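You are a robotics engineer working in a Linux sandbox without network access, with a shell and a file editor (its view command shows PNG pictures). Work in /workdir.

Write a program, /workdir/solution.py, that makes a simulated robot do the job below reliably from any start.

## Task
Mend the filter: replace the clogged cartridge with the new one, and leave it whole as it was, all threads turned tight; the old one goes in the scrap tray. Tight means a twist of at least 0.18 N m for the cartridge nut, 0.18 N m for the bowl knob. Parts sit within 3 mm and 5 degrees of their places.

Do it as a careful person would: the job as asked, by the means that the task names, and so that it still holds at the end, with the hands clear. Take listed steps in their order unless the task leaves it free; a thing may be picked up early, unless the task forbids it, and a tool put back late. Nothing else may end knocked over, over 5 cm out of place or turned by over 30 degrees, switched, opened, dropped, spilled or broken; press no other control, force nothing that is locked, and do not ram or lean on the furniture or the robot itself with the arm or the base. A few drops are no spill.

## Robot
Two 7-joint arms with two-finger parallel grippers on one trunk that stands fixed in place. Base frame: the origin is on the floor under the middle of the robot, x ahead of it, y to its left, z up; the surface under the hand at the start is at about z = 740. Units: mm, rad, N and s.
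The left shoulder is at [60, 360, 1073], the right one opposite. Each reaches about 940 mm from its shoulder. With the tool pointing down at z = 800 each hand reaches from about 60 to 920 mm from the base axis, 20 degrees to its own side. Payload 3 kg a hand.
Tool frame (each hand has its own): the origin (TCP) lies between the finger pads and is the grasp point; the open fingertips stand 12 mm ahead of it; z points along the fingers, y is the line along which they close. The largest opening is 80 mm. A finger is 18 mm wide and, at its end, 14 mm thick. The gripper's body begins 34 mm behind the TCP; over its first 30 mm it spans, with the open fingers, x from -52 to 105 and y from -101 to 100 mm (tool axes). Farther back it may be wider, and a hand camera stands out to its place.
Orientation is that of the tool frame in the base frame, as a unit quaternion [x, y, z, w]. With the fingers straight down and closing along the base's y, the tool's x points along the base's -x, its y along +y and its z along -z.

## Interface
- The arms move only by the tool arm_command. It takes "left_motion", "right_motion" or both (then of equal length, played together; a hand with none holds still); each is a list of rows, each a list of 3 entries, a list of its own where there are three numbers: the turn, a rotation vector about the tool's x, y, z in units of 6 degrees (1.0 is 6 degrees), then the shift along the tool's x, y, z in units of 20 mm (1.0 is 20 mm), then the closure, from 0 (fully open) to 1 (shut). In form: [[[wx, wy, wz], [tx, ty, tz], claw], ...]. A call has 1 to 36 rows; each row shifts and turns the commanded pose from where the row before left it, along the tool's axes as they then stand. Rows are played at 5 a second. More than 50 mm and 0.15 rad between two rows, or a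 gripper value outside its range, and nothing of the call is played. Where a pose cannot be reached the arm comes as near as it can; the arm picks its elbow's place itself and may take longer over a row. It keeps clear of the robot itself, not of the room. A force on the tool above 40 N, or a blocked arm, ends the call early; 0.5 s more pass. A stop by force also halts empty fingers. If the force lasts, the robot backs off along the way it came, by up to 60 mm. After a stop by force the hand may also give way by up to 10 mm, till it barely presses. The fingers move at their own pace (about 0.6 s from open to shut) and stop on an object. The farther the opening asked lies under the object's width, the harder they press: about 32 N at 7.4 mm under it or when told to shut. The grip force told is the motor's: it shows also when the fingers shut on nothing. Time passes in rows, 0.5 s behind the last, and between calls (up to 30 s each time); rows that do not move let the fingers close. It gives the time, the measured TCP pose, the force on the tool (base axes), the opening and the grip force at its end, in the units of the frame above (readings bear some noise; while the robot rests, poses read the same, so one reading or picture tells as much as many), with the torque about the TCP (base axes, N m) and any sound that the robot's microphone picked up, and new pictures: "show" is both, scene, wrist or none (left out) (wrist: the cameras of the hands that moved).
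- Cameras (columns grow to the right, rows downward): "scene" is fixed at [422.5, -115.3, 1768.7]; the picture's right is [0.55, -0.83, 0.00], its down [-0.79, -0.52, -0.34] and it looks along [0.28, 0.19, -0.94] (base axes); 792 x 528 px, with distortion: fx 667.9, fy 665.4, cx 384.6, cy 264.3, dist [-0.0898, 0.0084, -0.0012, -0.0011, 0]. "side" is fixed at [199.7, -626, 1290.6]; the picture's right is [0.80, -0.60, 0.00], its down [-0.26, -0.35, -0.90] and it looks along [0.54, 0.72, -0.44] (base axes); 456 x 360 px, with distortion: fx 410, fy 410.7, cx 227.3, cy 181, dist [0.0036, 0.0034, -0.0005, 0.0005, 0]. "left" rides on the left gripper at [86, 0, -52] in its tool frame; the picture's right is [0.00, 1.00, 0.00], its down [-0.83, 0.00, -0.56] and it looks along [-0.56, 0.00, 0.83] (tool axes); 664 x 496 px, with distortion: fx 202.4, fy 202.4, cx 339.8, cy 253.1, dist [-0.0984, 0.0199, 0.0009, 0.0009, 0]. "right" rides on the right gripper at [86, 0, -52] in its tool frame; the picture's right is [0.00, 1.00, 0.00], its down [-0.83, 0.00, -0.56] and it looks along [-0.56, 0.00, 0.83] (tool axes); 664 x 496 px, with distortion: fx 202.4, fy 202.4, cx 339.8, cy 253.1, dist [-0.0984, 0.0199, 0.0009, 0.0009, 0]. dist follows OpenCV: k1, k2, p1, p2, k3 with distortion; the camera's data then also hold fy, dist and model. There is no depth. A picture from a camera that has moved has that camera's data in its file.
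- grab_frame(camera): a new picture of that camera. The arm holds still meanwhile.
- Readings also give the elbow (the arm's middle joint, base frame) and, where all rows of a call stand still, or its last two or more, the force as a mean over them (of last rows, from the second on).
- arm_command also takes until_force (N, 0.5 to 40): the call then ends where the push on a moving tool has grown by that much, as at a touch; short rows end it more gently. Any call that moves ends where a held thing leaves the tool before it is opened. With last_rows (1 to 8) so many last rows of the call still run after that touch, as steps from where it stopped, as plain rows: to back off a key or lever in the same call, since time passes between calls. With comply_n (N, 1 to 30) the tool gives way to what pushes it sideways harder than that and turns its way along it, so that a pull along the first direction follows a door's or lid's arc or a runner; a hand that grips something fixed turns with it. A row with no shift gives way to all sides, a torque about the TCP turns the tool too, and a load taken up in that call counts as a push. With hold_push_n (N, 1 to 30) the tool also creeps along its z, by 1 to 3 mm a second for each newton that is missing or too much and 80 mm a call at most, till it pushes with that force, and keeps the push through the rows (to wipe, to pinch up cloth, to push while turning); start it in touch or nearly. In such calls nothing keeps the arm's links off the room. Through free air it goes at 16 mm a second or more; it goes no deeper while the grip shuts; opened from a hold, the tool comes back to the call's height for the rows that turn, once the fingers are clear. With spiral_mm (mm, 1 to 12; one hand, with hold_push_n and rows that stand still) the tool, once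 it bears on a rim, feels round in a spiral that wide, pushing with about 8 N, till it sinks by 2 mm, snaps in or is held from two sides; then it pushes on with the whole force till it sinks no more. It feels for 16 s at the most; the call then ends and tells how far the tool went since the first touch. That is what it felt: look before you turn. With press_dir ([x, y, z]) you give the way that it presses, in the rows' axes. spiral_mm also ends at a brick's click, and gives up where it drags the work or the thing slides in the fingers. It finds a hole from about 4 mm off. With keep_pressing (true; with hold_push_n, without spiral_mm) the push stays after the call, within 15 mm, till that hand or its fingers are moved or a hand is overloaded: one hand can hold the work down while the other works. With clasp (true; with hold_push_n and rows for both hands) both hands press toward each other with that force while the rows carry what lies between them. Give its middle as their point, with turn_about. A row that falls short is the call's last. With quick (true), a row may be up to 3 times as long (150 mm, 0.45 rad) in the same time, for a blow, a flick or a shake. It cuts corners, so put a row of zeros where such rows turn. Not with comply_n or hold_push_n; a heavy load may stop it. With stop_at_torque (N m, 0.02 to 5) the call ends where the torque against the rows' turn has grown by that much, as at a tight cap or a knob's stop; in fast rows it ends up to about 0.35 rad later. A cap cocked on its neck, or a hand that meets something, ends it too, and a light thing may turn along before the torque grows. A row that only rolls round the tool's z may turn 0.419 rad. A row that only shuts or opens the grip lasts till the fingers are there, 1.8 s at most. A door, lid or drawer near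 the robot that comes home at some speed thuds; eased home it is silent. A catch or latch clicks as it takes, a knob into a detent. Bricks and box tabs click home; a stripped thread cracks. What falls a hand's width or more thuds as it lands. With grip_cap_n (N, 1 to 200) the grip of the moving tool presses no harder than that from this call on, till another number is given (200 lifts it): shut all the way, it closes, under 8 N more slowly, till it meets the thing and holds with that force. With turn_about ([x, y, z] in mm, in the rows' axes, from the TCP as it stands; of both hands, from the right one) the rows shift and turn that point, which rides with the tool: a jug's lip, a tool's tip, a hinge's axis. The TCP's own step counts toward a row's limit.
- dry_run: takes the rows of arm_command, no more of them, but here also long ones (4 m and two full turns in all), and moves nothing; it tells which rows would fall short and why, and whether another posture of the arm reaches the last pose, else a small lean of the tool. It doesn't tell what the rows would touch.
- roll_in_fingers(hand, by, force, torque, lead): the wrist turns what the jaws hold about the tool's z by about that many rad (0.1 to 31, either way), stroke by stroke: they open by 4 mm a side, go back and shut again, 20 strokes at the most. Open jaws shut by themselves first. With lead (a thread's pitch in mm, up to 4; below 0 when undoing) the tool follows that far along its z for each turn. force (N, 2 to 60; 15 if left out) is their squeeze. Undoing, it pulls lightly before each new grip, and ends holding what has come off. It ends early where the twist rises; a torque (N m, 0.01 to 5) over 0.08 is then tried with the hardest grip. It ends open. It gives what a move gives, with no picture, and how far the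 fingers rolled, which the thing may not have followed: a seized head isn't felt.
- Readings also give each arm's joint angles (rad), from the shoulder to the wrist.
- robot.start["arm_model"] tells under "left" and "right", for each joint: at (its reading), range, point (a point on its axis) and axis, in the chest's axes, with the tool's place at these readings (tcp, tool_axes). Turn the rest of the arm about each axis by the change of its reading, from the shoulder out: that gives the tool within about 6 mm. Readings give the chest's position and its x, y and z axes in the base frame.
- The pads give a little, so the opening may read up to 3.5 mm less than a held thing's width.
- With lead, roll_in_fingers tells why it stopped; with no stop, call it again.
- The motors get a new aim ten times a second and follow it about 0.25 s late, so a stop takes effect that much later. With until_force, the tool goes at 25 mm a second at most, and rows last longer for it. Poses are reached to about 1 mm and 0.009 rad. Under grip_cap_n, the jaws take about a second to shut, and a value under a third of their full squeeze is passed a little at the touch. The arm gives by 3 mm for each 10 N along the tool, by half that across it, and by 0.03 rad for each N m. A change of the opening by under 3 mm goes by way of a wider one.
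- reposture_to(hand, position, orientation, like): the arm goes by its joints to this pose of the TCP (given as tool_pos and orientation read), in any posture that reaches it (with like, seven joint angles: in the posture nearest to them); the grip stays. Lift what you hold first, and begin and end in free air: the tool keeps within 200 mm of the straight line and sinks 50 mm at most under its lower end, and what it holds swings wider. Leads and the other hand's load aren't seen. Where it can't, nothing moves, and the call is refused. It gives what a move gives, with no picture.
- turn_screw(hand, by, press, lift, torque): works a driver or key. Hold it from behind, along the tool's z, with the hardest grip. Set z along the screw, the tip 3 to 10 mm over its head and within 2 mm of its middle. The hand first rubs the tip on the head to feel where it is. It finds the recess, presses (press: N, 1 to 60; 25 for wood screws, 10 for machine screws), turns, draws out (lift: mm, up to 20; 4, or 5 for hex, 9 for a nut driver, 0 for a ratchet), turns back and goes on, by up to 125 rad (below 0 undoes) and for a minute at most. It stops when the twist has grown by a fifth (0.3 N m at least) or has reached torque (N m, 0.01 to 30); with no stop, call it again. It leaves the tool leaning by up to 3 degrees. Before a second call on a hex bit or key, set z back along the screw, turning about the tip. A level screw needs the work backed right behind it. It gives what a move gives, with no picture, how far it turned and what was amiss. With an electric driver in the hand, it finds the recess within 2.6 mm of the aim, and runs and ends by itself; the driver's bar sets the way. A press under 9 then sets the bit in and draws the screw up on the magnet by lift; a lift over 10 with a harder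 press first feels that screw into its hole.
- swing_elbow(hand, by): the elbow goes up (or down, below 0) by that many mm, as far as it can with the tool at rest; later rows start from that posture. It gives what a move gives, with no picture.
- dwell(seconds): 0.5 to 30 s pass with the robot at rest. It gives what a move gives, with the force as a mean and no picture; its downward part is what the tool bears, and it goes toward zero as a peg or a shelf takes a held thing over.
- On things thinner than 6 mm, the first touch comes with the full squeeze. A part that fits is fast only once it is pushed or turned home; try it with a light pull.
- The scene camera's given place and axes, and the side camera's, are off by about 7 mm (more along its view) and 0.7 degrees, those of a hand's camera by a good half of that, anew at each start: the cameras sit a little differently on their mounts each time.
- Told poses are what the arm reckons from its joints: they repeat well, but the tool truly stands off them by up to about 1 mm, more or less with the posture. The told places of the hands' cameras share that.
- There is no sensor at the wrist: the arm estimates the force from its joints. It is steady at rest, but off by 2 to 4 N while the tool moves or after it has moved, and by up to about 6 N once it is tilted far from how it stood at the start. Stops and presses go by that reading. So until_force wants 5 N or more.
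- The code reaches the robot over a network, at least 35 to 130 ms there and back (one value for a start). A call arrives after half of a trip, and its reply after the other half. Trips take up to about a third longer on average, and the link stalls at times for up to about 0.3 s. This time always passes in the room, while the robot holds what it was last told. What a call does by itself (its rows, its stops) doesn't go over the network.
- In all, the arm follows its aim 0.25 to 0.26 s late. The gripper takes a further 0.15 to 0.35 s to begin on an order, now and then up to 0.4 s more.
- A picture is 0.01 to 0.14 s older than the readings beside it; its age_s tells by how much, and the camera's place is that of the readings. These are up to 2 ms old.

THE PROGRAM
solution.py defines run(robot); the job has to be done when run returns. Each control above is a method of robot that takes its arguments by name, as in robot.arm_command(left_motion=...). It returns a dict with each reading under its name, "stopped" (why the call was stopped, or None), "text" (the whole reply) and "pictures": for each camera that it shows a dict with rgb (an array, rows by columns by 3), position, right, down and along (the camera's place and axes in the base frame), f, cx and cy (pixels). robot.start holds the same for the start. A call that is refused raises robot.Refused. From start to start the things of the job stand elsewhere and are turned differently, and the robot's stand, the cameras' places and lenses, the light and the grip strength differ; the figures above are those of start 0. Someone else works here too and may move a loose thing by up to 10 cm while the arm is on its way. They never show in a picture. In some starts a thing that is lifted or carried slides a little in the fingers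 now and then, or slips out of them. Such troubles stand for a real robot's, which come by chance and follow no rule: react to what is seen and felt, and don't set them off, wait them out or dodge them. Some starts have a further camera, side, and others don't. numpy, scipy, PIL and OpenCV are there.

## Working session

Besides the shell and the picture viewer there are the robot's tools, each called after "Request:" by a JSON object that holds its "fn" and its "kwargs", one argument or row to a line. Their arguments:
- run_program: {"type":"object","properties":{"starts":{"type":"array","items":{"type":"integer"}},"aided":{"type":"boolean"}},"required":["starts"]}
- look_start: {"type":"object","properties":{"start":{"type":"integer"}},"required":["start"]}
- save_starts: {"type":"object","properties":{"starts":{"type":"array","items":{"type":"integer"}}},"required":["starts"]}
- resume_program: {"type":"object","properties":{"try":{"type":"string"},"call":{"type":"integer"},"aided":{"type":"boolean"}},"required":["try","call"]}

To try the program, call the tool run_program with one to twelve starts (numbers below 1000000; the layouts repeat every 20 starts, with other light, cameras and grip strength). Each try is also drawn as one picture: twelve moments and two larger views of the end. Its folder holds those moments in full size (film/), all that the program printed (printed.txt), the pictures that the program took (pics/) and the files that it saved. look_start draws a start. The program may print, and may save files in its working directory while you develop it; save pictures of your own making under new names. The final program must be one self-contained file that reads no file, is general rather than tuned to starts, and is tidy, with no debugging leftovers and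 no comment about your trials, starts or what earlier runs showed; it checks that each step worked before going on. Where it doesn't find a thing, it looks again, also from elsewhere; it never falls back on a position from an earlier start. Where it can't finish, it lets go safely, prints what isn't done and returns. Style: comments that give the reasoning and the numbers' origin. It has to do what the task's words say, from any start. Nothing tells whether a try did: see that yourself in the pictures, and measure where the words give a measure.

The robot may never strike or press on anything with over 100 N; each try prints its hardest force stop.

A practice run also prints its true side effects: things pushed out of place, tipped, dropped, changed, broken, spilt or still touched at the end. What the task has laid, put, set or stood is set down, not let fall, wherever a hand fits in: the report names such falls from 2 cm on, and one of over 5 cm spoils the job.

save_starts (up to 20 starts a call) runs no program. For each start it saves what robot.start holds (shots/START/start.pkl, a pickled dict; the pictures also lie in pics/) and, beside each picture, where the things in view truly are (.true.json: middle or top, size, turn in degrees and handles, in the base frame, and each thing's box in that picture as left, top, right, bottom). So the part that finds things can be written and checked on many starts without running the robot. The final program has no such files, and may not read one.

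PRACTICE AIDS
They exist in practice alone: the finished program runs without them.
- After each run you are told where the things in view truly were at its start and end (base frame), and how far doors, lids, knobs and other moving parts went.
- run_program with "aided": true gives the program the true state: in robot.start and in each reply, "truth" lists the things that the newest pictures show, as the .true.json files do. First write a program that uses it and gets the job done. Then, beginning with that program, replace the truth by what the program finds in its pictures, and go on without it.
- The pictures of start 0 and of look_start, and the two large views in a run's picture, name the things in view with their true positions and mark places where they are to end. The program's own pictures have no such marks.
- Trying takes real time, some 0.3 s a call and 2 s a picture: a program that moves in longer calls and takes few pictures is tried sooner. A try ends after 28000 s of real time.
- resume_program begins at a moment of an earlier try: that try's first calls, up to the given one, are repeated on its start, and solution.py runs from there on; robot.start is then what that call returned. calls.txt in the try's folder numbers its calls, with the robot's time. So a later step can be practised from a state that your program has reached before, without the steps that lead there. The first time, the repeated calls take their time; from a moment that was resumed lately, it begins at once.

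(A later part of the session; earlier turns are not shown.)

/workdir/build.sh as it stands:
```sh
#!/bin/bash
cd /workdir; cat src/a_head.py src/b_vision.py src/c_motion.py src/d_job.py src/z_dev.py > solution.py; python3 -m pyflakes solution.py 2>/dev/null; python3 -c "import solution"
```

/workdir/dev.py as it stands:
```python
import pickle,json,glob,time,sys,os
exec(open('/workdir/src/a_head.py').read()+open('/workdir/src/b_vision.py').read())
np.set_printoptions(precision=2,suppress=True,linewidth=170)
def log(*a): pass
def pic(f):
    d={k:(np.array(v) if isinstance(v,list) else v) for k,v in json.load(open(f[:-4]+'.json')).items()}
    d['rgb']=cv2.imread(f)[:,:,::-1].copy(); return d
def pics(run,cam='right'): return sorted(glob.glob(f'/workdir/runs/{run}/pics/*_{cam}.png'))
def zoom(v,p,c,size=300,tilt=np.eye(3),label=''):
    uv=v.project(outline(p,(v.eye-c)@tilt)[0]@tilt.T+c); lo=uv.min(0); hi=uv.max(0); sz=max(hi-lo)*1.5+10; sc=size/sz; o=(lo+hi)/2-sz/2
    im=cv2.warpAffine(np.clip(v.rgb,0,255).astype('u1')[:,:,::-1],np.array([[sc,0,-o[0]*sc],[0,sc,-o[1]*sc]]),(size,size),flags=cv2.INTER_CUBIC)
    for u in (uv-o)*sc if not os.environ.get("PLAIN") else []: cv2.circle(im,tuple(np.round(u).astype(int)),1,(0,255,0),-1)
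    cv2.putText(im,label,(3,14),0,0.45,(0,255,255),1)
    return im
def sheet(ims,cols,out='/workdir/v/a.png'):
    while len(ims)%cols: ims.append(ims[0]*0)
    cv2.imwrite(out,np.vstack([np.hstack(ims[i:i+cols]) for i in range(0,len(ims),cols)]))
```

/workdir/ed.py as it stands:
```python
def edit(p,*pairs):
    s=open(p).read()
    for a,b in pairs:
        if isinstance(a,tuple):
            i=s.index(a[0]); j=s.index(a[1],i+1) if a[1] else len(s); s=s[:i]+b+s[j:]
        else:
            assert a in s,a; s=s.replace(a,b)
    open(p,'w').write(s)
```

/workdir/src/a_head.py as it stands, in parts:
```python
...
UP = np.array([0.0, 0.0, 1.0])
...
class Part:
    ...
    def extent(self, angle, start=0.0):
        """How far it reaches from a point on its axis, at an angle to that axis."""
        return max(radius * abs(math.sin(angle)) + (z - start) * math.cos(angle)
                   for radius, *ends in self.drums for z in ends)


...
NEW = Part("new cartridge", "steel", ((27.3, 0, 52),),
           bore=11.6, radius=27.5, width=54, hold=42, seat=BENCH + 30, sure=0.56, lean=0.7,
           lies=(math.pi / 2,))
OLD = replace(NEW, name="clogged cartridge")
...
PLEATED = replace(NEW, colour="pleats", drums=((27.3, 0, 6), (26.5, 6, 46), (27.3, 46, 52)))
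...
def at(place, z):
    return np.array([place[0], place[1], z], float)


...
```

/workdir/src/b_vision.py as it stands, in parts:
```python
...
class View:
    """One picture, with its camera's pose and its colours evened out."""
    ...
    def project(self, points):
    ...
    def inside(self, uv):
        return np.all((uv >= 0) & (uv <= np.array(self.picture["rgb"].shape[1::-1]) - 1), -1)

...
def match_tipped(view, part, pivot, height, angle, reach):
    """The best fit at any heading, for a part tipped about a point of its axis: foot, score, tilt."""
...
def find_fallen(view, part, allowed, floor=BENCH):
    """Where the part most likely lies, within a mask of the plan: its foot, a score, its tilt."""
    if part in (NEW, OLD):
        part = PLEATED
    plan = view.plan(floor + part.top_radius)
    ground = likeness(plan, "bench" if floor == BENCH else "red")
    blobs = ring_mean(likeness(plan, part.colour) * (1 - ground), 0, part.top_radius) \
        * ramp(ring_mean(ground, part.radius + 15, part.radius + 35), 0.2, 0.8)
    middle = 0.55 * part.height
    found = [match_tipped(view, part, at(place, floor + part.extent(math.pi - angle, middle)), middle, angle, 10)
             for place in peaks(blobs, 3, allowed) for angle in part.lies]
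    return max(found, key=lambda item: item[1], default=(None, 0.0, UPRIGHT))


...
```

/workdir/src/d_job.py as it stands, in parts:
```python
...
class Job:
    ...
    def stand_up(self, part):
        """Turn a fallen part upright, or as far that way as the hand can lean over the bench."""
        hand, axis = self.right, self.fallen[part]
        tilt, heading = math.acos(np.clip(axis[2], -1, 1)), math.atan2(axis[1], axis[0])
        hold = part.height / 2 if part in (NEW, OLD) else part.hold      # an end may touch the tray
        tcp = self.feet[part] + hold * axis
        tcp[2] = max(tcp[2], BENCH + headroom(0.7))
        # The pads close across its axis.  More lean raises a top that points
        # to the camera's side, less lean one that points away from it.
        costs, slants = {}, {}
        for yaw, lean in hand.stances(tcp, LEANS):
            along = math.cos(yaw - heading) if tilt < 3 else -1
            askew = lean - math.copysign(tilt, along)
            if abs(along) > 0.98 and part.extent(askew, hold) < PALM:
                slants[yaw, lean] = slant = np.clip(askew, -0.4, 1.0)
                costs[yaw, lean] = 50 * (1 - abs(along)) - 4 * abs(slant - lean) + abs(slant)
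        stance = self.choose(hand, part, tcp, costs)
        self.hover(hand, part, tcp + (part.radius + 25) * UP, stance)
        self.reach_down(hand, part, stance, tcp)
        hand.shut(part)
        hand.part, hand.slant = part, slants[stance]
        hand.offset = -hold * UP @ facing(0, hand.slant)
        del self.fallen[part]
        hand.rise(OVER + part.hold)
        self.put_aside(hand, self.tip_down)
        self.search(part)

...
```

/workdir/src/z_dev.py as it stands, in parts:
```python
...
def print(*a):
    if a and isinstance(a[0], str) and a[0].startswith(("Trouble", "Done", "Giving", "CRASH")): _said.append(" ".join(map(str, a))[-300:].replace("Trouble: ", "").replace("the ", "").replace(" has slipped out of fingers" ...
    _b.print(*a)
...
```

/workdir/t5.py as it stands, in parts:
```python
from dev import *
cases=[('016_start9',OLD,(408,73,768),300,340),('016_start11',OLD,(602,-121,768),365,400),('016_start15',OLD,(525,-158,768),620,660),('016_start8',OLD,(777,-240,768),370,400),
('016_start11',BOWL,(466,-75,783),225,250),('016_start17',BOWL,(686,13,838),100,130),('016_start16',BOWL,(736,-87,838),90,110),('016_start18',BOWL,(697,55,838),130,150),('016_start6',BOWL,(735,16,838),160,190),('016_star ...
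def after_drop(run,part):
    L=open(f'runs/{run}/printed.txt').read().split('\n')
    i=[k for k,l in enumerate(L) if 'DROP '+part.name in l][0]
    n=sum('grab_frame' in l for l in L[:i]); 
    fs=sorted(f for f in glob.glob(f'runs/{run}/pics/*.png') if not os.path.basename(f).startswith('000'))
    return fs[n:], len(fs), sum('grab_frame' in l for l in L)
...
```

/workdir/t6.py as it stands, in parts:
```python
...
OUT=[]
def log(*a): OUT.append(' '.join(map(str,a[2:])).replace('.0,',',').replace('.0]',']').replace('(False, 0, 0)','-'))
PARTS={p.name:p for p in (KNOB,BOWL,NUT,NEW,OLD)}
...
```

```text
truly, at the end (base frame, mm): new cartridge middle [550.0, 71.0, 796.0], turned 23.0 degrees; filter bowl middle [367.0, 6.0, 788.0], turned -165.0 degrees; cartridge nut middle [409.0, -180.0, 748.0], turned 164.0 degrees; bowl knob middle [422.0, -77.0, 753.0], turned 168.0 degrees; clogged cartridge middle [282.0, -2.0, 766.0], turned 78.0 degrees; scrap tray top [555.0, -210.0, 744.0], turned -90.0 degrees; scrap tray middle [555.0, -210.0, 757.0], turned -90.0 degrees
                                                                                                                                                                                                                                                                                                                                                                                                                                                                                                                                                                                                                                                                                                                                                                                                                                                                                                                                                                                                                                                                                                                                                                                                                                                                                                                                                      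                                                                                                                                                                                                                                                                                                                                                                                                                                                                                                                                                                                                                                                                                                                                                                                        cpu 97 | OK | DROP filter bowl at 32 | filter bowl slip | OK | OK | DROP clogged cartridge at 76 | clogged cartridge slip | neither hand has room or reach for clogged cartridge | neither hand has room or reach for clogged cartridge | neither hand has room or reach for clogged cartridge | Giving up 4 tries with clogged cartridge have failed | DROP new cartridge at 21 | new cartridge slip | right hand cannot reach [518. 230. 918.] | OK

start 12: the program ran to its end; ended at 858 s after 312 calls; force stops 0; side effects: vf old was dropped, not set down; vf new was dropped, not set down; picture: runs/017_start12/film.png
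truly, at the start (base frame, mm): new cartridge middle [649.0, 87.0, 766.0], turned 129.0 degrees; filter bowl middle [550.0, -30.0, 818.0], turned -90.0 degrees; cartridge nut middle [550.0, -30.0, 830.0], turned -90.0 degrees; bowl knob middle [550.0, -30.0, 879.0], turned -90.0 degrees; clogged cartridge middle [550.0, -30.0, 796.0], turned -90.0 degrees; scrap tray top [555.0, -310.0, 744.0], turned -90.0 degrees; scrap tray middle [555.0, -310.0, 757.0], turned -90.0 degrees
truly, at the end (base frame, mm): 
                                                                                                                                                                                                                                                                                                                                                                                                                                                                                                                                                                                                                                                                                                                                                                                                                                                                                                                                                                                                                                                                                                                                                                                                                                                                                                                                                                                                                                                                                                                                                                                                                                                                                                                                                                                                                                                                                                                                                  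                                                                                                                                                                      cpu 101 | DROP bowl knob at 15 | bowl knob slip | OK | DROP filter bowl at 23 | filter bowl slip | OK | OK | DROP clogged cartridge at 18 | clogged cartridge slip | right hand has no room or reach for clogged cartridge | right hand has no room or reach for clogged cartridge | right hand has no room or reach for clogged cartridge | Giving up 4 tries with clogged cartridge have failed | DROP new cartridge at 42 | new cartridge slip | new cartridge slip | OK

start 14: the program ran to its end; ended at 955 s after 377 calls; force stops 0; side effects: vf bowl was dropped, not set down; vf old was dropped, not set down; vf new was dropped, not set down; picture: runs/017_start14/film.png
truly, at the start (base frame, mm): new cartridge middle [688.0, 51.0, 766.0], turned -127.0 degrees; filter bowl middle [650.0, -80.0, 818.0], turned -90.0 degrees; cartridge nut middle [650.0, -80.0, 830.0], turned -90.0 degrees; bowl knob middle [650.0, -80.0, 879.0], turned -90.0 degrees; clogged cartridge middle [650.0, -80.0, 796.0], turned -90.0 degrees; scrap tray top [655.0, -360.0, 744.0], turned -90.0 degrees; scrap tray middle [655.0, -360.0, 757.0], turned -90.0 degrees
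truly, at the end (base frame, mm): new cartridge middle [650.0, -79.0, 796.0], turned 58.0 degrees; filter bowl middle [462.0, -136.0, 788.0], turned -100.0 degrees; cartridge nut middle [506.0, 52.0, 748.0], turned 146.0 degrees; bowl knob middle [516.0, -222.0, 753.0], turned 130.0 degrees; clogged cartridge middle [655.0, -358.0, 770.0], turned 55.0 degrees; scrap tray top [655.0, -360.0, 744.0], turned -90.0 degrees; scrap tray middle [655.0, -360.0, 757.0], turned -90.0 degrees
                                                                                                                                                                                                                                                                                                                                                                                                                                                                                                                                                                                                                                                                                                                                                                                                                                                                                                                                                                                                                                                                                                                                                                                                                                                                                                                                                                                                                                                                                                                                                                                                                                                                                                                                                                                                                                                                                                                                                                                       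                                                                                                                                                                                                                                                                                                                                    cpu 102 | DROP bowl knob at 15 | bowl knob slip | OK | DROP filter bowl at 34 | filter bowl slip | filter bowl slip | OK | OK | DROP clogged cartridge at 67 | clogged cartridge slip | clogged cartridge slip | OK | DROP new cartridge at 12 | new cartridge slip | OK

start 15: the program ran to its end; ended at 979 s after 381 calls; force stops 0; side effects: none; picture: runs/017_start15/film.png
truly, at the start (base frame, mm): new cartridge middle [455.0, 135.0, 766.0], turned -71.0 degrees; filter bowl middle [550.0, 20.0, 818.0], turned -90.0 degrees; cartridge nut middle [550.0, 20.0, 830.0], turned -90.0 degrees; bowl knob middle [550.0, 20.0, 879.0], turned -90.0 degrees; clogged cartridge middle [550.0, 20.0, 796.0], turned -90.0 degrees; scrap tray top [555.0, -260.0, 744.0], turned -90.0 degrees; scrap tray middle [555.0, -260.0, 757.0], turned -90.0 degrees; filter leaflet middle [891.0, 132.0, 873.0], turned -95.0 degrees
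truly, at the end (base frame, mm): new cartridge middle [438.0, -86.0, 767.0], turned 178.0 degrees; filter bowl middle [370.0, -54.0, 788.0], turned -121.0 degrees; cartridge nut middle [389.0, -245.0, 748.0], turned 176.0 degrees; bowl knob middle [431.0, -135.0, 753.0], turned 147.0 degrees; clogged cartridge middle [556.0, -259.0, 770.0], turned 142.0 degrees; scrap tray top [555.0, -260.0, 744.0], turned -90.0 degrees; scrap tray middle [555.0, -260.0, 757.0], turned -90.0 degrees
                                                                                                                                                                                                                                                                                                                                                                                                                                                                                                                                                                                                                                                                                                                                                                                                                                                                                                                                                                                                                                                                                                                                                                                                                                                                                                                                                                                                                                                                                                                                                                                                                                                                                                                                                                                                                                                                                                                                                                                    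                                                                                                                                                                                                      cpu 138 | DROP bowl knob at 15 | bowl knob slip | OK | DROP filter bowl at 8 | filter bowl slip | OK | OK | DROP clogged cartridge at 15 | clogged cartridge slip | OK | DROP new cartridge at 35 | new cartridge slip | right hand has no room or reach for new cartridge | new cartridge is nowhere to be seen | new cartridge is nowhere to be seen | Giving up 4 tries with new cartridge have failed

start 16: the program ran to its end; ended at 1381 s after 567 calls; force stops 0; side effects: none; picture: runs/017_start16/film.png
truly, at the start (base frame, mm): new cartridge middle [694.0, 176.0, 766.0], turned -62.0 degrees; filter bowl middle [750.0, -80.0, 818.0], turned -90.0 degrees; cartridge nut middle [750.0, -80.0, 830.0], turned -90.0 degrees; bowl knob middle [750.0, -80.0, 879.0], turned -90.0 degrees; clogged cartridge middle [750.0, -80.0, 796.0], turned -90.0 degrees; scrap tray top [755.0, -360.0, 744.0], turned -90.0 degrees
truly, at the end (base frame, mm): new cartridge middle [750.0, -80.0, 796.0], turned 133.0 degrees; filter bowl middle [567.0, -147.0, 788.0], turned -117.0 degrees; cartridge nut middle [598.0, 42.0, 748.0], turned 139.0 degrees; bowl knob middle [628.0, -231.0, 753.0], turned 128.0 degrees; clogged cartridge middle [603.0, -314.0, 768.0], turned -37.0 degrees; scrap tray top [755.0, -360.0, 744.0], turned -90.0 degrees
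                                                                                                                                                                                                                                                                                                                                                                                                                                                                                                                                                                                                                                                                                                                                                                                                                                                                                                                                                                                                                                                                                                                                                                                                                                                                                                                                                                                                                                                                                                                                                                                                                                                                                                                                                                                                                                                                                                                                                                                                                                                                                                                                                                                                   cpu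 179 | DROP bowl knob at 13 | bowl knob slip | OK | DROP filter bowl at 23 | filter bowl slip | OK | OK | DROP clogged cartridge at 54 | clogged cartridge slip | clogged cartridge cannot be gripped | clogged cartridge cannot be gripped | clogged cartridge cannot be gripped | Giving up 4 tries with clogged cartridge have failed | DROP new cartridge at 39 | new cartridge slip | OK

start 18: the program ran to its end; ended at 1047 s after 391 calls; force stops 0; side effects: vf old was dropped, not set down; vf bowl was dropped, not set down; vf new was dropped, not set down; picture: runs/017_start18/film.png
truly, at the start (base frame, mm): new cartridge middle [551.0, 126.0, 766.0], turned 43.0 degrees; filter bowl middle [700.0, 70.0, 818.0], turned -90.0 degrees; cartridge nut middle [700.0, 70.0, 830.0], turned -90.0 degrees; bowl knob middle [700.0, 70.0, 879.0], turned -90.0 degrees; clogged cartridge middle [700.0, 70.0, 796.0], turned -90.0 degrees; scrap tray top [705.0, -210.0, 744.0], turned -90.0 degrees; scrap tray middle [705.0, -210.0, 757.0], turned -90.0 degrees
truly, at the end (base frame, mm): new cartridge middle [543.0, 96.0, 768.0], turned 91.0 degrees; filter bowl middle [482.0, -51.0, 788.0], turned -127.0 degrees; cartridge nut middle [562.0, -224.0, 748.0], turned 148.0 degrees; bowl knob middle [577.0, -83.0, 753.0], turned 128.0 degrees; clogged cartridge middle [705.0, -210.0, 770.0], turned 74.0 degrees; scrap tray top [705.0, -210.0, 744.0], turned -90.0 degrees
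                                                                                                                                                                                                                                                                                                                                                                                                                                                                                                                                                                                                                                                                                                                                                                                                                                                                                                                                                                                                                                                                                                                                                                                                                                                                                                                                                                                                                                                                                                                                                                                                                                                                                                                                                                                                                                                                                                                                                                                                                                                                                                                                                                   cpu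 168 | DROP bowl knob at 14 | bowl knob slip | OK | DROP filter bowl at 21 | filter bowl slip | filter bowl is not where it stood | OK | OK | DROP clogged cartridge at 49 | clogged cartridge slip | OK | DROP new cartridge at 78 | new cartridge slip | new cartridge is nowhere to be seen | new cartridge is nowhere to be seen | new cartridge is nowhere to be seen | Giving up 4 tries with new cartridge have failed

start 2: the program ran to its end; ended at 739 s after 248 calls; force stops 0; side effects: vf old was dropped, not set down; picture: runs/017_start2/film.png
truly, at the start (base frame, mm): new cartridge middle [699.0, 123.0, 766.0], turned -84.0 degrees; filter bowl middle [650.0, -80.0, 818.0], turned -90.0 degrees; cartridge nut middle [650.0, -80.0, 830.0], turned -90.0 degrees; bowl knob middle [650.0, -80.0, 879.0], turned -90.0 degrees; clogged cartridge middle [650.0, -80.0, 796.0], turned -90.0 degrees; scrap tray top [655.0, -360.0, 744.0], turned -90.0 degrees; scrap tray middle [655.0, -360.0, 757.0], turned -90.0 degrees
truly, at the end (base frame, mm): 
                                                                                                                                                                                                                                                                                                                                                                                                                                                                                                                                                                                                                                                                                                                                                                                                                                                                                                                                                                                                                                                                                                                                                                                                                                                                                                                                            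                                                                                                                                                                                                                                                                                                                                                                                                                                                                                                                                                                                                                                                                                                                                                                                                                                          cpu 72 | OK | DROP filter bowl at 23 | filter bowl slip | OK | OK | DROP clogged cartridge at 47 | clogged cartridge slip | right hand has no room or reach for clogged cartridge | right hand has no room or reach for clogged cartridge | right hand has no room or reach for clogged cartridge | Giving up 4 tries with clogged cartridge have failed | DROP new cartridge at 46 | new cartridge slip | OK

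start 11: the program ran to its end; ended at 1282 s after 520 calls; force stops 0; side effects: none; picture: runs/017_start11/film.png
truly, at the start (base frame, mm): new cartridge middle [498.0, 187.0, 766.0], turned -42.0 degrees; filter bowl middle [600.0, 20.0, 818.0], turned -90.0 degrees; cartridge nut middle [600.0, 20.0, 830.0], turned -90.0 degrees; bowl knob middle [600.0, 20.0, 879.0], turned -90.0 degrees; clogged cartridge middle [600.0, 20.0, 796.0], turned -90.0 degrees; scrap tray top [605.0, -260.0, 744.0], turned -90.0 degrees; scrap tray middle [605.0, -260.0, 757.0], turned -90.0 degrees
truly, at the end (base frame, mm): new cartridge middle [448.0, -344.0, 767.0], turned 140.0 degrees; filter bowl middle [417.0, -44.0, 788.0], turned -113.0 degrees; cartridge nut middle [460.0, -229.0, 748.0], turned 146.0 degrees; bowl knob middle [475.0, -130.0, 753.0], turned 160.0 degrees; clogged cartridge middle [604.0, -260.0, 770.0], turned -113.0 degrees; scrap tray top [605.0, -260.0, 744.0], turned -90.0 degrees; scrap tray middle [605.0, -260.0, 757.0], turned -90.0 degrees
                                                                                                                                                                                                                                                                                                                                                                                                                                                                                                                                                                                                                                                                                                                                                                                                                                                                                                                                                                                                                                                                                                                                                                                                                                                                                                                               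                                                                                                                                                                                                                                                                                                                                                                                                                                                                                                                                                                                                                                                                                                                                                                                                                                                                                                                            cpu 141 | OK | DROP filter bowl at 25 | filter bowl slip | OK | OK | DROP clogged cartridge at 11 | clogged cartridge slip | OK | DROP new cartridge at 39 | new cartridge slip | new cartridge cannot be gripped | new cartridge cannot be gripped | new cartridge cannot be gripped | Giving up 4 tries with new cartridge have failed

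start 7: the program ran to its end; ended at 812 s after 318 calls; force stops 0; side effects: vf new was dropped, not set down; vf bowl was dropped, not set down; vf old was dropped, not set down; picture: runs/017_start7/film.png
truly, at the start (base frame, mm): new cartridge middle [763.0, 67.0, 766.0], turned -159.0 degrees; filter bowl middle [700.0, -80.0, 818.0], turned -90.0 degrees; cartridge nut middle [700.0, -80.0, 830.0], turned -90.0 degrees; bowl knob middle [700.0, -80.0, 879.0], turned -90.0 degrees; clogged cartridge middle [700.0, -80.0, 796.0], turned -90.0 degrees; scrap tray top [705.0, -360.0, 744.0], turned -90.0 degrees
truly, at the end (base frame, mm): new cartridge middle [864.0, 34.0, 767.0], turned -177.0 degrees; filter bowl middle [533.0, -179.0, 788.0], turned -136.0 degrees; cartridge nut middle [529.0, 12.0, 748.0], turned 146.0 degrees; bowl knob middle [607.0, -251.0, 753.0], turned 116.0 degrees; clogged cartridge middle [705.0, -357.0, 770.0], turned -28.0 degrees; scrap tray top [705.0, -360.0, 744.0], turned -90.0 degrees
                                                                                                                                                                                                                                                                                                                                                                                                                                                                                                                                                                                                                                                                                                                                                                                                                                                                                                                                                                                                                                                                                                                                                                                                                                                                                                                                                                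                                                                                                                                                                                                                                                                                                                                                                                                                                                                                                                                                                                                                                                                                                                                                                                              cpu 87 | DROP bowl knob at 14 | bowl knob slip | OK | DROP filter bowl at 13 | filter bowl slip | OK | OK | DROP clogged cartridge at 32 | clogged cartridge slip | OK | DROP new cartridge at 43 | new cartridge slip | right hand has no room or reach for new cartridge | right hand has no room or reach for new cartridge | right hand has no room or reach for new cartridge | Giving up 4 tries with new cartridge have failed
```

```bash
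cd /workdir; f(){ echo "== $1 $2"; awk "/DROP $2/{f=1} f&&/Trouble: OK|Giving/{exit} f" runs/017_start$1/printed.txt | grep -oE "T:.*$2 cartridge \[[^]]*\] yaw \S+ tilt \S+|## stance \S+ $2 cartridge \S+ \S+|## no stance.*|## spot.*|Trouble.*" | sed -E "s/T:.*$2 cartridge (\[[^]]*\]) yaw \S+ tilt (\S+).*/\1:\2/; s/## stance (.)\S+ $2 cartridge (\S+) (\S+)/(\1 \2 \3)/; s/## spot $2 cartridge/S/; s/\.0\b//g; s/$2 cartridge//" | sed -E '/^S/{s/\(\[[^]]*\], /(/g; s/\(False, 0, 0\)/-/g; s/, /@/g; s/[()]//g}' | uniq | tr '\n' ' ' | cut -c1-${3:-1100}; echo; }; f 16 clogged; f 11 new; f 3 new 600; f 18 new 600; f 8 new 500; f 12 clogged 500; f 2 clogged 500; f 9 new; f 4 new 400; f 7 new 400; f 9 clogged 500;  f 3 clogged; f 14 new
```

```text
== 16 clogged
Trouble: DROP  at 54 [744, -222, 768]:90 Trouble: the  has slipped out of the fingers S 0.28@0 0.52@0 0.71@90 - - (r -0.03 0) S 0.21@0 0.37@0 0.68@90 - - (r 1.1 0) [745, -222, 768]:90 [744, -222, 945]:90 (r 0.92 -0.4) [594, -324, 926]:113 [595, -324, 822]:113 [594, -325, 775]:112 [602, -313, 768]:90 S 0.28@0 0.53@0 0.71@90 0.23@0 - (r 0.02 0) S 0.24@0 0.4@0 0.7@90 - - (r 0.99 0) [603, -313, 767]:90 [601, -312, 945]:90 (r 0.92 -0.4) [594, -325, 925]:113 [594, -326, 822]:113 [594, -326, 775]:112 [595, -309, 768]:90 S 0.28@0 0.49@0 0.71@90 0.23@0 - (r -0.04 0) S 0.27@0 0.4@0 0.72@90 - - (r 0.99 0) [595, -309, 767]:90 [594, -309, 944]:90 [594, -310, 944]:90 (r 0.92 -0.4) [594, -325, 926]:113 [595, -325, 822]:113 [594, -326, 775]:113 [594, -326, 775]:112 [601, -314, 768]:90 S 0.28@0 0.52@0 0.71@90 - - (r 0.02 0) S 0.26@0 0.39@0 0.7@90 - - (r 0.98 0) [601, -314, 767]:90 [602, -314, 943]:90 (r 0.92 -0.4) [595, -325, 924]:113 [595, -324, 821]:113 [594, -325, 775]:112 [594, -326, 775]:111 [593, -307, 767]:90 S 0.27@0 0.48@0 0.71@90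 0.24@0 - (r -0.04 0) S 0.27@0 0.4@0 0.71@90 - - Trouble: the 

== 11 new
Trouble: DROP  at 39 [503, 125, 768]:90 [498, 124, 768]:90 Trouble: the  has slipped out of the fingers S 0.31@0 0.47@0 0.6@90 (r -0.04 0) S 0.26@0 0.4@0 0.64@90 (r 1.63 0) [498, 124, 767]:90 [498, 124, 945]:90 (r 0.86 -0.4) [450, -357, 926]:67 [450, -356, 822]:67 [450, -357, 775]:67 [450, -357, 775]:69 [466, -355, 768]:90 S 0.3@0 0.44@0 0.64@90 (r -0.04 0) S 0.08@0 0.36@0 0.64@90 (r 0.81 0) [467, -355, 767]:90 [466, -355, 944]:90 (r 0.85 -0.4) [451, -360, 926]:67 [452, -361, 822]:67 [453, -360, 775]:67 [452, -360, 775]:67 [470, -358, 768]:90 S 0.3@0 0.4@0 0.63@90 (r -0.05 0) S 0.08@0 0.39@0 0.66@90 (r 0.8 0) [470, -358, 767]:90 [469, -359, 943]:90 [470, -359, 943]:90 (r 0.85 -0.4) [451, -361, 925]:67 [452, -360, 821]:67 [452, -360, 775]:67 [464, -355, 768]:90 S 0.3@0 0.46@0 0.63@90 (r -0.04 0) S 0.08@0 0.35@0 0.65@90 (r 0.81 0) [464, -355, 767]:90 [464, -356, 944]:90 (r 0.85 -0.4) [453, -360, 926]:67 [453, -360, 822]:67 [452, -360, 775]:69 [453, -360, 775]:70 [456, -348, 768]:90 S 0.3@0 0.42@0 0.62@90 (r -0.02 0) S 0.15@0 0.37@0 0.66@90 Trouble: the  cannot be gripped S 0.3@0 0.47@0

== 3 new
Trouble: DROP  at 22 [569, 102, 768]:90 [518, 156, 768]:90 [513, 162, 768]:90 Trouble: the  has slipped out of the fingers S 0.36@0 0.37@0 0.57@90 (r 0.05 0) S 0.32@0 0.29@0 0.54@90 S 0.41@0 0.39@0 0.54@90 S 0.36@0 0.44@0 0.5@90 S 0.27@0 0.38@0 0.51@90 S 0.29@0 0.35@0 0.5@90 S 0.31@0 0.42@0 0.48@90 Trouble: the  is nowhere to be seen S 0.35@0 0.41@0 0.57@90 (r 0.05 0) S 0.31@0 0.32@0 0.53@90 S 0.42@0 0.4@0 0.54@90 S 0.36@0 0.41@0 0.49@90 S 0.28@0 0.37@0 0.51@90 S 0.29@0 0.36@0 0.49@90 S 0.3@0 0.35@0 0.48@90 Trouble: the  is nowhere to be seen S 0.35@0 0.41@0 0.57@90 (r 0.05 0) S 0.31@0 0.27@0 

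== 18 new
Trouble: DROP  at 78 [543, 96, 768]:90 Trouble: the  has slipped out of the fingers S 0.33@0 0.47@0 0.64@90 (r -0.02 0) S 0.37@0 0.44@0 0.49@90 S 0.42@0 0.41@0 0.7@90 (r -0.02 0) S 0.36@0 0.44@0 0.5@90 S 0.43@0 0.43@0 0.7@90 (r -0.02 0) S 0.37@0 0.43@0 0.49@90 S 0.38@0 0.39@0 0.53@90 S 0.28@0 0.35@0 0.55@90 S 0.32@0 0.35@0 0.54@90 Trouble: the  is nowhere to be seen S 0.33@0 0.43@0 0.64@90 (r -0.02 0) S 0.38@0 0.46@0 0.48@90 S 0.41@0 0.39@0 0.71@90 (r -0.02 0) S 0.38@0 0.47@0 0.49@90 S 0.44@0 0.45@0 0.7@90 (r -0.02 0) S 0.37@0 0.43@0 0.49@90 S 0.36@0 0.39@0 0.52@90 S 0.29@0 0.35@0 0.55@90 S 0.

== 8 new
Trouble: DROP  at 36 [702, -189, 768]:90 Trouble: the  has slipped out of the fingers S 0.26@0 0.46@0 0.59@90 (r 0.02 0) S 0@0 0.18@0 - S 0.41@0 0.48@0 0.6@90 (r 0.02 0) S 0.22@0 0.38@0 0.61@90 ## no stance right  [ 702.58 -187.97  767.3 ] 6 0 Trouble: the right hand has no room or reach for the  S 0.28@0 0.4@0 0.6@90 (r -2.28 0.7) S 0.06@0 0.26@0 0.23@90 S 0.43@0 0.49@0 0.59@90 (r 0.03 0) S 0.2@0 0.38@0 0.6@90 ## no stance right  [ 702.25 -188.14  767.3 ] 6 0 Trouble: the right hand has no room

== 12 clogged
Trouble: DROP  at 18 [511, -212, 767]:90 [512, -212, 767]:90 Trouble: the  has slipped out of the fingers S 0.3@0 0.5@0 0.76@90 0.23@0 - (r -0.04 0) S 0.3@0 0.37@0 0.82@90 0.23@0 - ## no stance right  [ 512.07 -212.2   767.3 ] 6 0 Trouble: the right hand has no room or reach for the  S 0.38@0 0.4@0 0.79@90 0.26@0 - (r -0.04 0) S 0.31@0 0.42@0 0.81@90 0.24@0 - ## no stance right  [ 511.87 -212.2   767.3 ] 6 0 Trouble: the right hand has no room or reach for the  S 0.37@0 0.39@0 0.8@90 0.25@0 - (r

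== 2 clogged
Trouble: DROP  at 47 [549, -188, 767]:90 [569, -184, 768]:90 Trouble: the  has slipped out of the fingers S 0.25@0 0.47@0 0.71@90 0.25@0 - (r -0.02 0) S 0.42@0 0.35@0 0.66@90 - - ## no stance right  [ 569.38 -184.43  767.3 ] 8 0 Trouble: the right hand has no room or reach for the  S 0.32@0 0.38@0 0.7@90 0.28@0 - (r -0.02 0) S 0.33@0 0.38@0 0.74@90 - - ## no stance right  [ 568.58 -184.23  767.3 ] 8 0 Trouble: the right hand has no room or reach for the  S 0.32@0 0.45@0 0.69@90 0.32@0 - (r -0.02

== 9 new
Trouble: DROP  at 21 [513, 227, 768]:90 [516, 231, 768]:90 Trouble: the  has slipped out of the fingers S 0.34@0 0.51@0 0.67@90 (r -0.05 0.35) S 0.29@0 0.32@0 0.63@90 (r 2.31 0) Trouble: the right hand cannot reach [518. 230. 918.] S 0.33@0 0.41@0 0.67@90 (r 0.04 0) S 0.31@0 0.37@0 0.69@90 (r 2.41 0) [517, 231, 767]:90 [516, 232, 944]:90 (r -1.44 1) [397, -311, 918]:33 [397, -311, 822]:33 [397, -310, 777]:33 [395, -312, 766]:0 S 0.28@0 0.77@0 0.56@90 (r 0.04 0) S 0.11@0 0.71@0 0.31@90 (r -1.75 0.7) [395, -312, 776]:0 [395, -313, 929]:0 (r -1.27 0.7) [551, 70, 928]:0 [549, 70, 918]:1 [550, 70, 918]:1 [550, 70, 913]:1 [550, 71, 805]:1 [550, 71, 803]:0 [550, 71, 796]:0 

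== 4 new
Trouble: DROP  at 84 [678, 195, 768]:90 [729, 248, 768]:90 [742, 262, 768]:90 Trouble: the  has slipped out of the fingers S 0.36@0 0.38@0 0.65@90 ## no stance right  [723.78 279.42 859.3 ] 0 0 (l -0 0) S 0@0 0.34@0 0.67@90 ## no stance right  [743.36 258.64 767.3 ] 0 0 Trouble: the right hand has no room or reach for the  S 0.19@0 0.45@0 0.65@90 ## no stance right  [724.58 276.62 859.3 ] 0 0 (l -

== 7 new
Trouble: DROP  at 43 [839, 32, 768]:90 [864, 34, 767]:90 Trouble: the  has slipped out of the fingers S 0.3@0 0.39@0 0.66@90 ## no stance right  [854.57  55.96 859.3 ] 0 0 ## no stance left  [854.57  55.96 859.3 ] 21 21 S 0.3@0 0.46@0 0.6@90 ## no stance right  [862.86  33.81 767.3 ] 0 0 Trouble: the right hand has no room or reach for the  S 0.29@0 0.5@0 0.62@90 ## no stance right  [860.57  59.16

== 9 clogged
Trouble: DROP  at 76 [547, -83, 768]:90 Trouble: the  has slipped out of the fingers S 0.28@0 0.5@0 0.75@90 0.22@0 - (r -0.05 0) S 0.25@0 0.37@0 0.73@90 - - (r -1.39 0) [546, -81, 767]:90 [546, -81, 945]:90 (r -1.48 1) [323, -83, 922]:147 [322, -82, 825]:147 [322, -81, 777]:147 [322, -81, 777]:148 [313, -85, 766]:180 S 0.44@0 0.82@0 0.49@90 0.39@0 0.3@90 (r 0.22 0) [282, -2, 766]:180 S 0.2@0 0.69@0 0.4@90 - - ## no stance right  [282.   -2.6 782. ] 11 0 ## no stance right  [282.   -2.6 782. ] 12

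== 3 clogged
Trouble: DROP  at 14 [609, -227, 768]:90 Trouble: the  has slipped out of the fingers S 0.24@0 0.47@0 0.71@90 - - (r -0.03 0) S 0.28@0 0.3@0 0.74@90 - - (r 1.23 0) [610, -227, 768]:90 [609, -227, 945]:90 (r -2.1 1) [485, -319, 918]:147 [485, -318, 822]:147 [485, -319, 777]:148 [483, -323, 766]:180 S 0.4@0 0.81@0 0.49@90 0.28@0 - (r -0.02 0) S 0.37@0 0.74@0 0.38@90 - - (r -1.8 0.7) [483, -323, 766]:180 [483, -323, 776]:180 [482, -324, 929]:179 [482, -324, 928]:179 (r -1.87 0.7) [615, -443, 928]:179 [616, -442, 928]:179 [615, -442, 928]:179 [615, -443, 928]:179 (r -1.89 0.7) [654, -357, 929]:180 [654, -357, 810]:180 [654, -357, 770]:179 [654, -357, 770]:180 

== 14 new
Trouble: DROP  at 12 [669, 94, 768]:90 Trouble: the  has slipped out of the fingers S 0.29@0 0.42@0 0.66@90 (r 0.02 0) S 0.26@0 0.39@0 0.64@90 (r 1.34 0) [668, 94, 945]:90 ## no stance right  [624.   114.   767.39] 11 3 (r -2.17 1) [496, -352, 920]:33 [496, -351, 824]:33 [497, -351, 777]:33 [497, -352, 777]:32 [507, -359, 777]:32 [500, -367, 766]:0 S 0.28@0 0.82@0 0.52@90 (r -0.02 0) S 0.28@0 0.79@0 0.44@90 (r -1.91 0.7) [500, -367, 775]:0 [500, -368, 928]:0 (r -1.55 0.7) [651, -80, 929]:0 [650, -81, 918]:0 [650, -80, 918]:0 [651, -80, 913]:0 [650, -79, 805]:0 [650, -79, 796]:0 
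```

```bash
cd /workdir && cat > t8.py <<'E'
from t5 import *
ims=[]
for run,part,c in [('017_start3',NEW,(513,162,768)),('017_start18',NEW,(543,96,768)),('017_start8',NEW,(702,-189,768)),('017_start15',NEW,(438,-86,767))]:
    fs,n1,n2=after_drop(run,part)
    for f in (fs+fs[-1:]*7)[:6]:
        v=View(pic(f)); ims.append(zoom(v,part,np.array(c)-part.height/2*UP,200,label=run[9:]+' '+os.path.basename(f)[:5]) if v.inside(v.project(np.array(c,float))) else np.zeros((200,200,3),'u1'))
sheet(ims,6)
E
PLAIN=1 python3 t8.py
```

```text
(no output)
```

View /workdir/v/a.png

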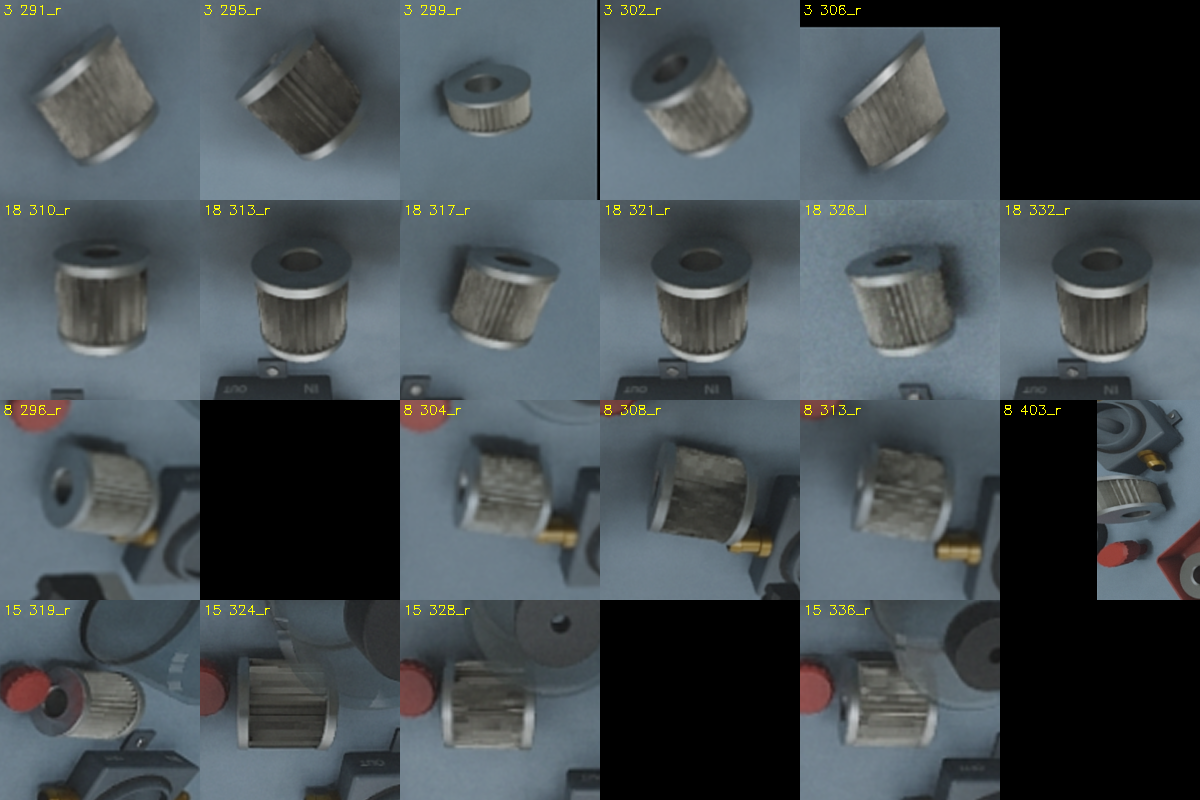

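```bash
cd /workdir && python3 - <<'E'
from ed import edit
edit('src/b_vision.py',
('''    found = [match_tipped(view, part, at(place, floor + part.extent(math.pi - angle, middle)), middle, angle, 10)
''','''    found = [match_tipped(view, part, at(place, floor + part.extent(math.pi - angle, middle)),
                          middle, angle, 0.65 * part.radius)
'''))
edit('src/d_job.py',
('''            askew = lean -''','''            if part in (NEW, OLD):      # either end will do for its top
                along = -abs(along)
            askew = lean -'''))
E
cat > t9.py <<'E'
import t6
from t6 import *
if len(sys.argv)>1: t6.PLEATED=replace(PLEATED,drums=eval(sys.argv[1]))
C=[('017_start3',NEW,5),('017_start18',NEW,6),('017_start8',NEW,4),('017_start15',NEW,3),('016_start8',OLD,4),('016_start15',OLD,4)]
with Pool(2) as p: print('\n'.join(p.map(case,[(s,q.name,n) for s,q,n in C])))
E
python3 t9.py | sed -E 's/\(\[[^]]*\], 0.[0-9]*, 0\)//g' | cut -c1-130 > /tmp/a; python3 t9.py "((27.3,0,5),(26,5,47),(27.3,47,52))" | sed -E 's/\(\[[^]]*\], 0.[0-9]*, 0\)//g; s/.*s +\(/(/' | cut -c1-35 > /tmp/b; paste /tmp/a /tmp/b
```

```text
start3 291_r new cartr T[513 162 768]90 ok 2 6.0s   ([533, 178, 767], 0.57, 90)	([889, -157, 767], 0.63, 90)
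start3 295_r new cartr T[513 162 768]90 none 6.2s   ([494, 144, 767], 0.54, 90)	([704, 74, 767], 0.51, 90)
start3 299_r new cartr T[513 162 768]90 none 5.8s   ([749, -70, 767], 0.54, 90)	([749, -70, 767], 0.55, 90)
start3 302_r new cartr T[513 162 768]90 ok 3 6.2s   ([533, 176, 767], 0.58, 90)	([494, 141, 767], 0.58, 90)
start3 306_r new cartr T[513 162 768]90 ok 2 5.0s   ([534, 179, 767], 0.63, 90)	([534, 179, 767], 0.6, 90)
start18 310_r new cartr T[543  96 768]90 ok 1 6.6s   ([568, 96, 767], 0.64, 90)	([516, 96, 767], 0.65, 90)
start18 313_r new cartr T[543  96 768]90 ok 1 6.1s   ([517, 96, 767], 0.63, 90)	([517, 96, 767], 0.63, 90)
start18 317_r new cartr T[543  96 768]90 ok 1 6.6s   ([568, 96, 767], 0.7, 90)	([569, 96, 767], 0.7, 90)
start18 321_r new cartr T[543  96 768]90 ok 1 5.3s   ([517, 96, 767], 0.63, 90)	([517, 96, 767], 0.64, 90)
start18 326_l new cartr T[543  96 768]90 ok 1 5.4s   ([518, 95, 767], 0.7, 90)	([518, 95, 767], 0.71, 90)
start18 332_r new cartr T[543  96 768]90 ok 1 5.2s   ([517, 97, 767], 0.62, 90)	([517, 97, 767], 0.63, 90)
start8 296_r new cartr T[ 702 -189  768]90 WRONG 386 6.4s   ([843, -531, 767], 0.6, 90)	([816, -575, 767], 0.64, 90)
start8 300_r new cartr T[ 702 -189  768]90 none 6.4s ([750, -80, 765], 0, 0)  ([1011, -215, 767], 0.39, 90)	([750, -80, 765], 0, 0)  ([1011, -2
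start8 304_r new cartr T[ 702 -189  768]90 ok 2 6.7s   ([696, -213, 767], 0.6, 90)	([844, -62, 767], 0.64, 90)
start8 308_r new cartr T[ 702 -189  768]90 ok 1 6.4s   ([698, -214, 767], 0.61, 90)	([697, -214, 767], 0.56, 90)
start15 319_r new cartr T[438 -86 767]90 ok 4 7.2s   ([438, -115, 767], 0.66, 90)	([437, -116, 767], 0.65, 90)
start15 324_r new cartr T[438 -86 767]90 ok 2 5.5s   ([441, -62, 767], 0.63, 90)	([438, -113, 767], 0.54, 90)
start15 328_r new cartr T[438 -86 767]90 WRONG 323 7.3s   ([706, 119, 767], 0.61, 90)	([725, 77, 767], 0.64, 90)
start8 392_r clogged c T[ 777 -240  768]90 ok 2 7.5s   ([784, -213, 767], 0.7, 90)  ([754, -384, 771], 0.19, 90)	([768, -263, 767], 0.69, 90)  ([753
start8 395_r clogged c T[ 777 -240  768]90 ok 3 10.4s   ([766, -263, 767], 0.71, 90)  ([809, -447, 771], 0.63, 90)	([782, -214, 767], 0.69, 90)  ([809
start8 398_r clogged c T[ 777 -240  768]90 WRONG 489 6.6s   ([856, 223, 767], 0.6, 90) - -	([828, 267, 767], 0.64, 90) - -
start8 401_r clogged c T[ 777 -240  768]90 ok 2 6.0s   ([784, -214, 767], 0.75, 90)  -	([784, -213, 767], 0.73, 90)  -
start15 643_r clogged c T[ 525 -158  768]90 none 6.8s   ([822, 152, 767], 0.56, 90)  -	([822, 152, 767], 0.61, 90)  -
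start15 646_r clogged c T[ 525 -158  768]90 ok 3 9.0s   ([522, -186, 767], 0.84, 90)  ([591, -189, 771], 0.29, 90)	([531, -135, 767], 0.83, 90)  ([591
start15 650_r clogged c T[ 525 -158  768]90 ok 3 7.7s   ([531, -134, 767], 0.81, 90)  ([631, -248, 771], 0.4, 90)	([531, -134, 767], 0.72, 90)  ([637
start15 656_l clogged c T[ 525 -158  768]90 WRONG 12 6.4s   ([504, -189, 767], 0.67, 90) - -	([504, -189, 767], 0.66, 90) - -
```

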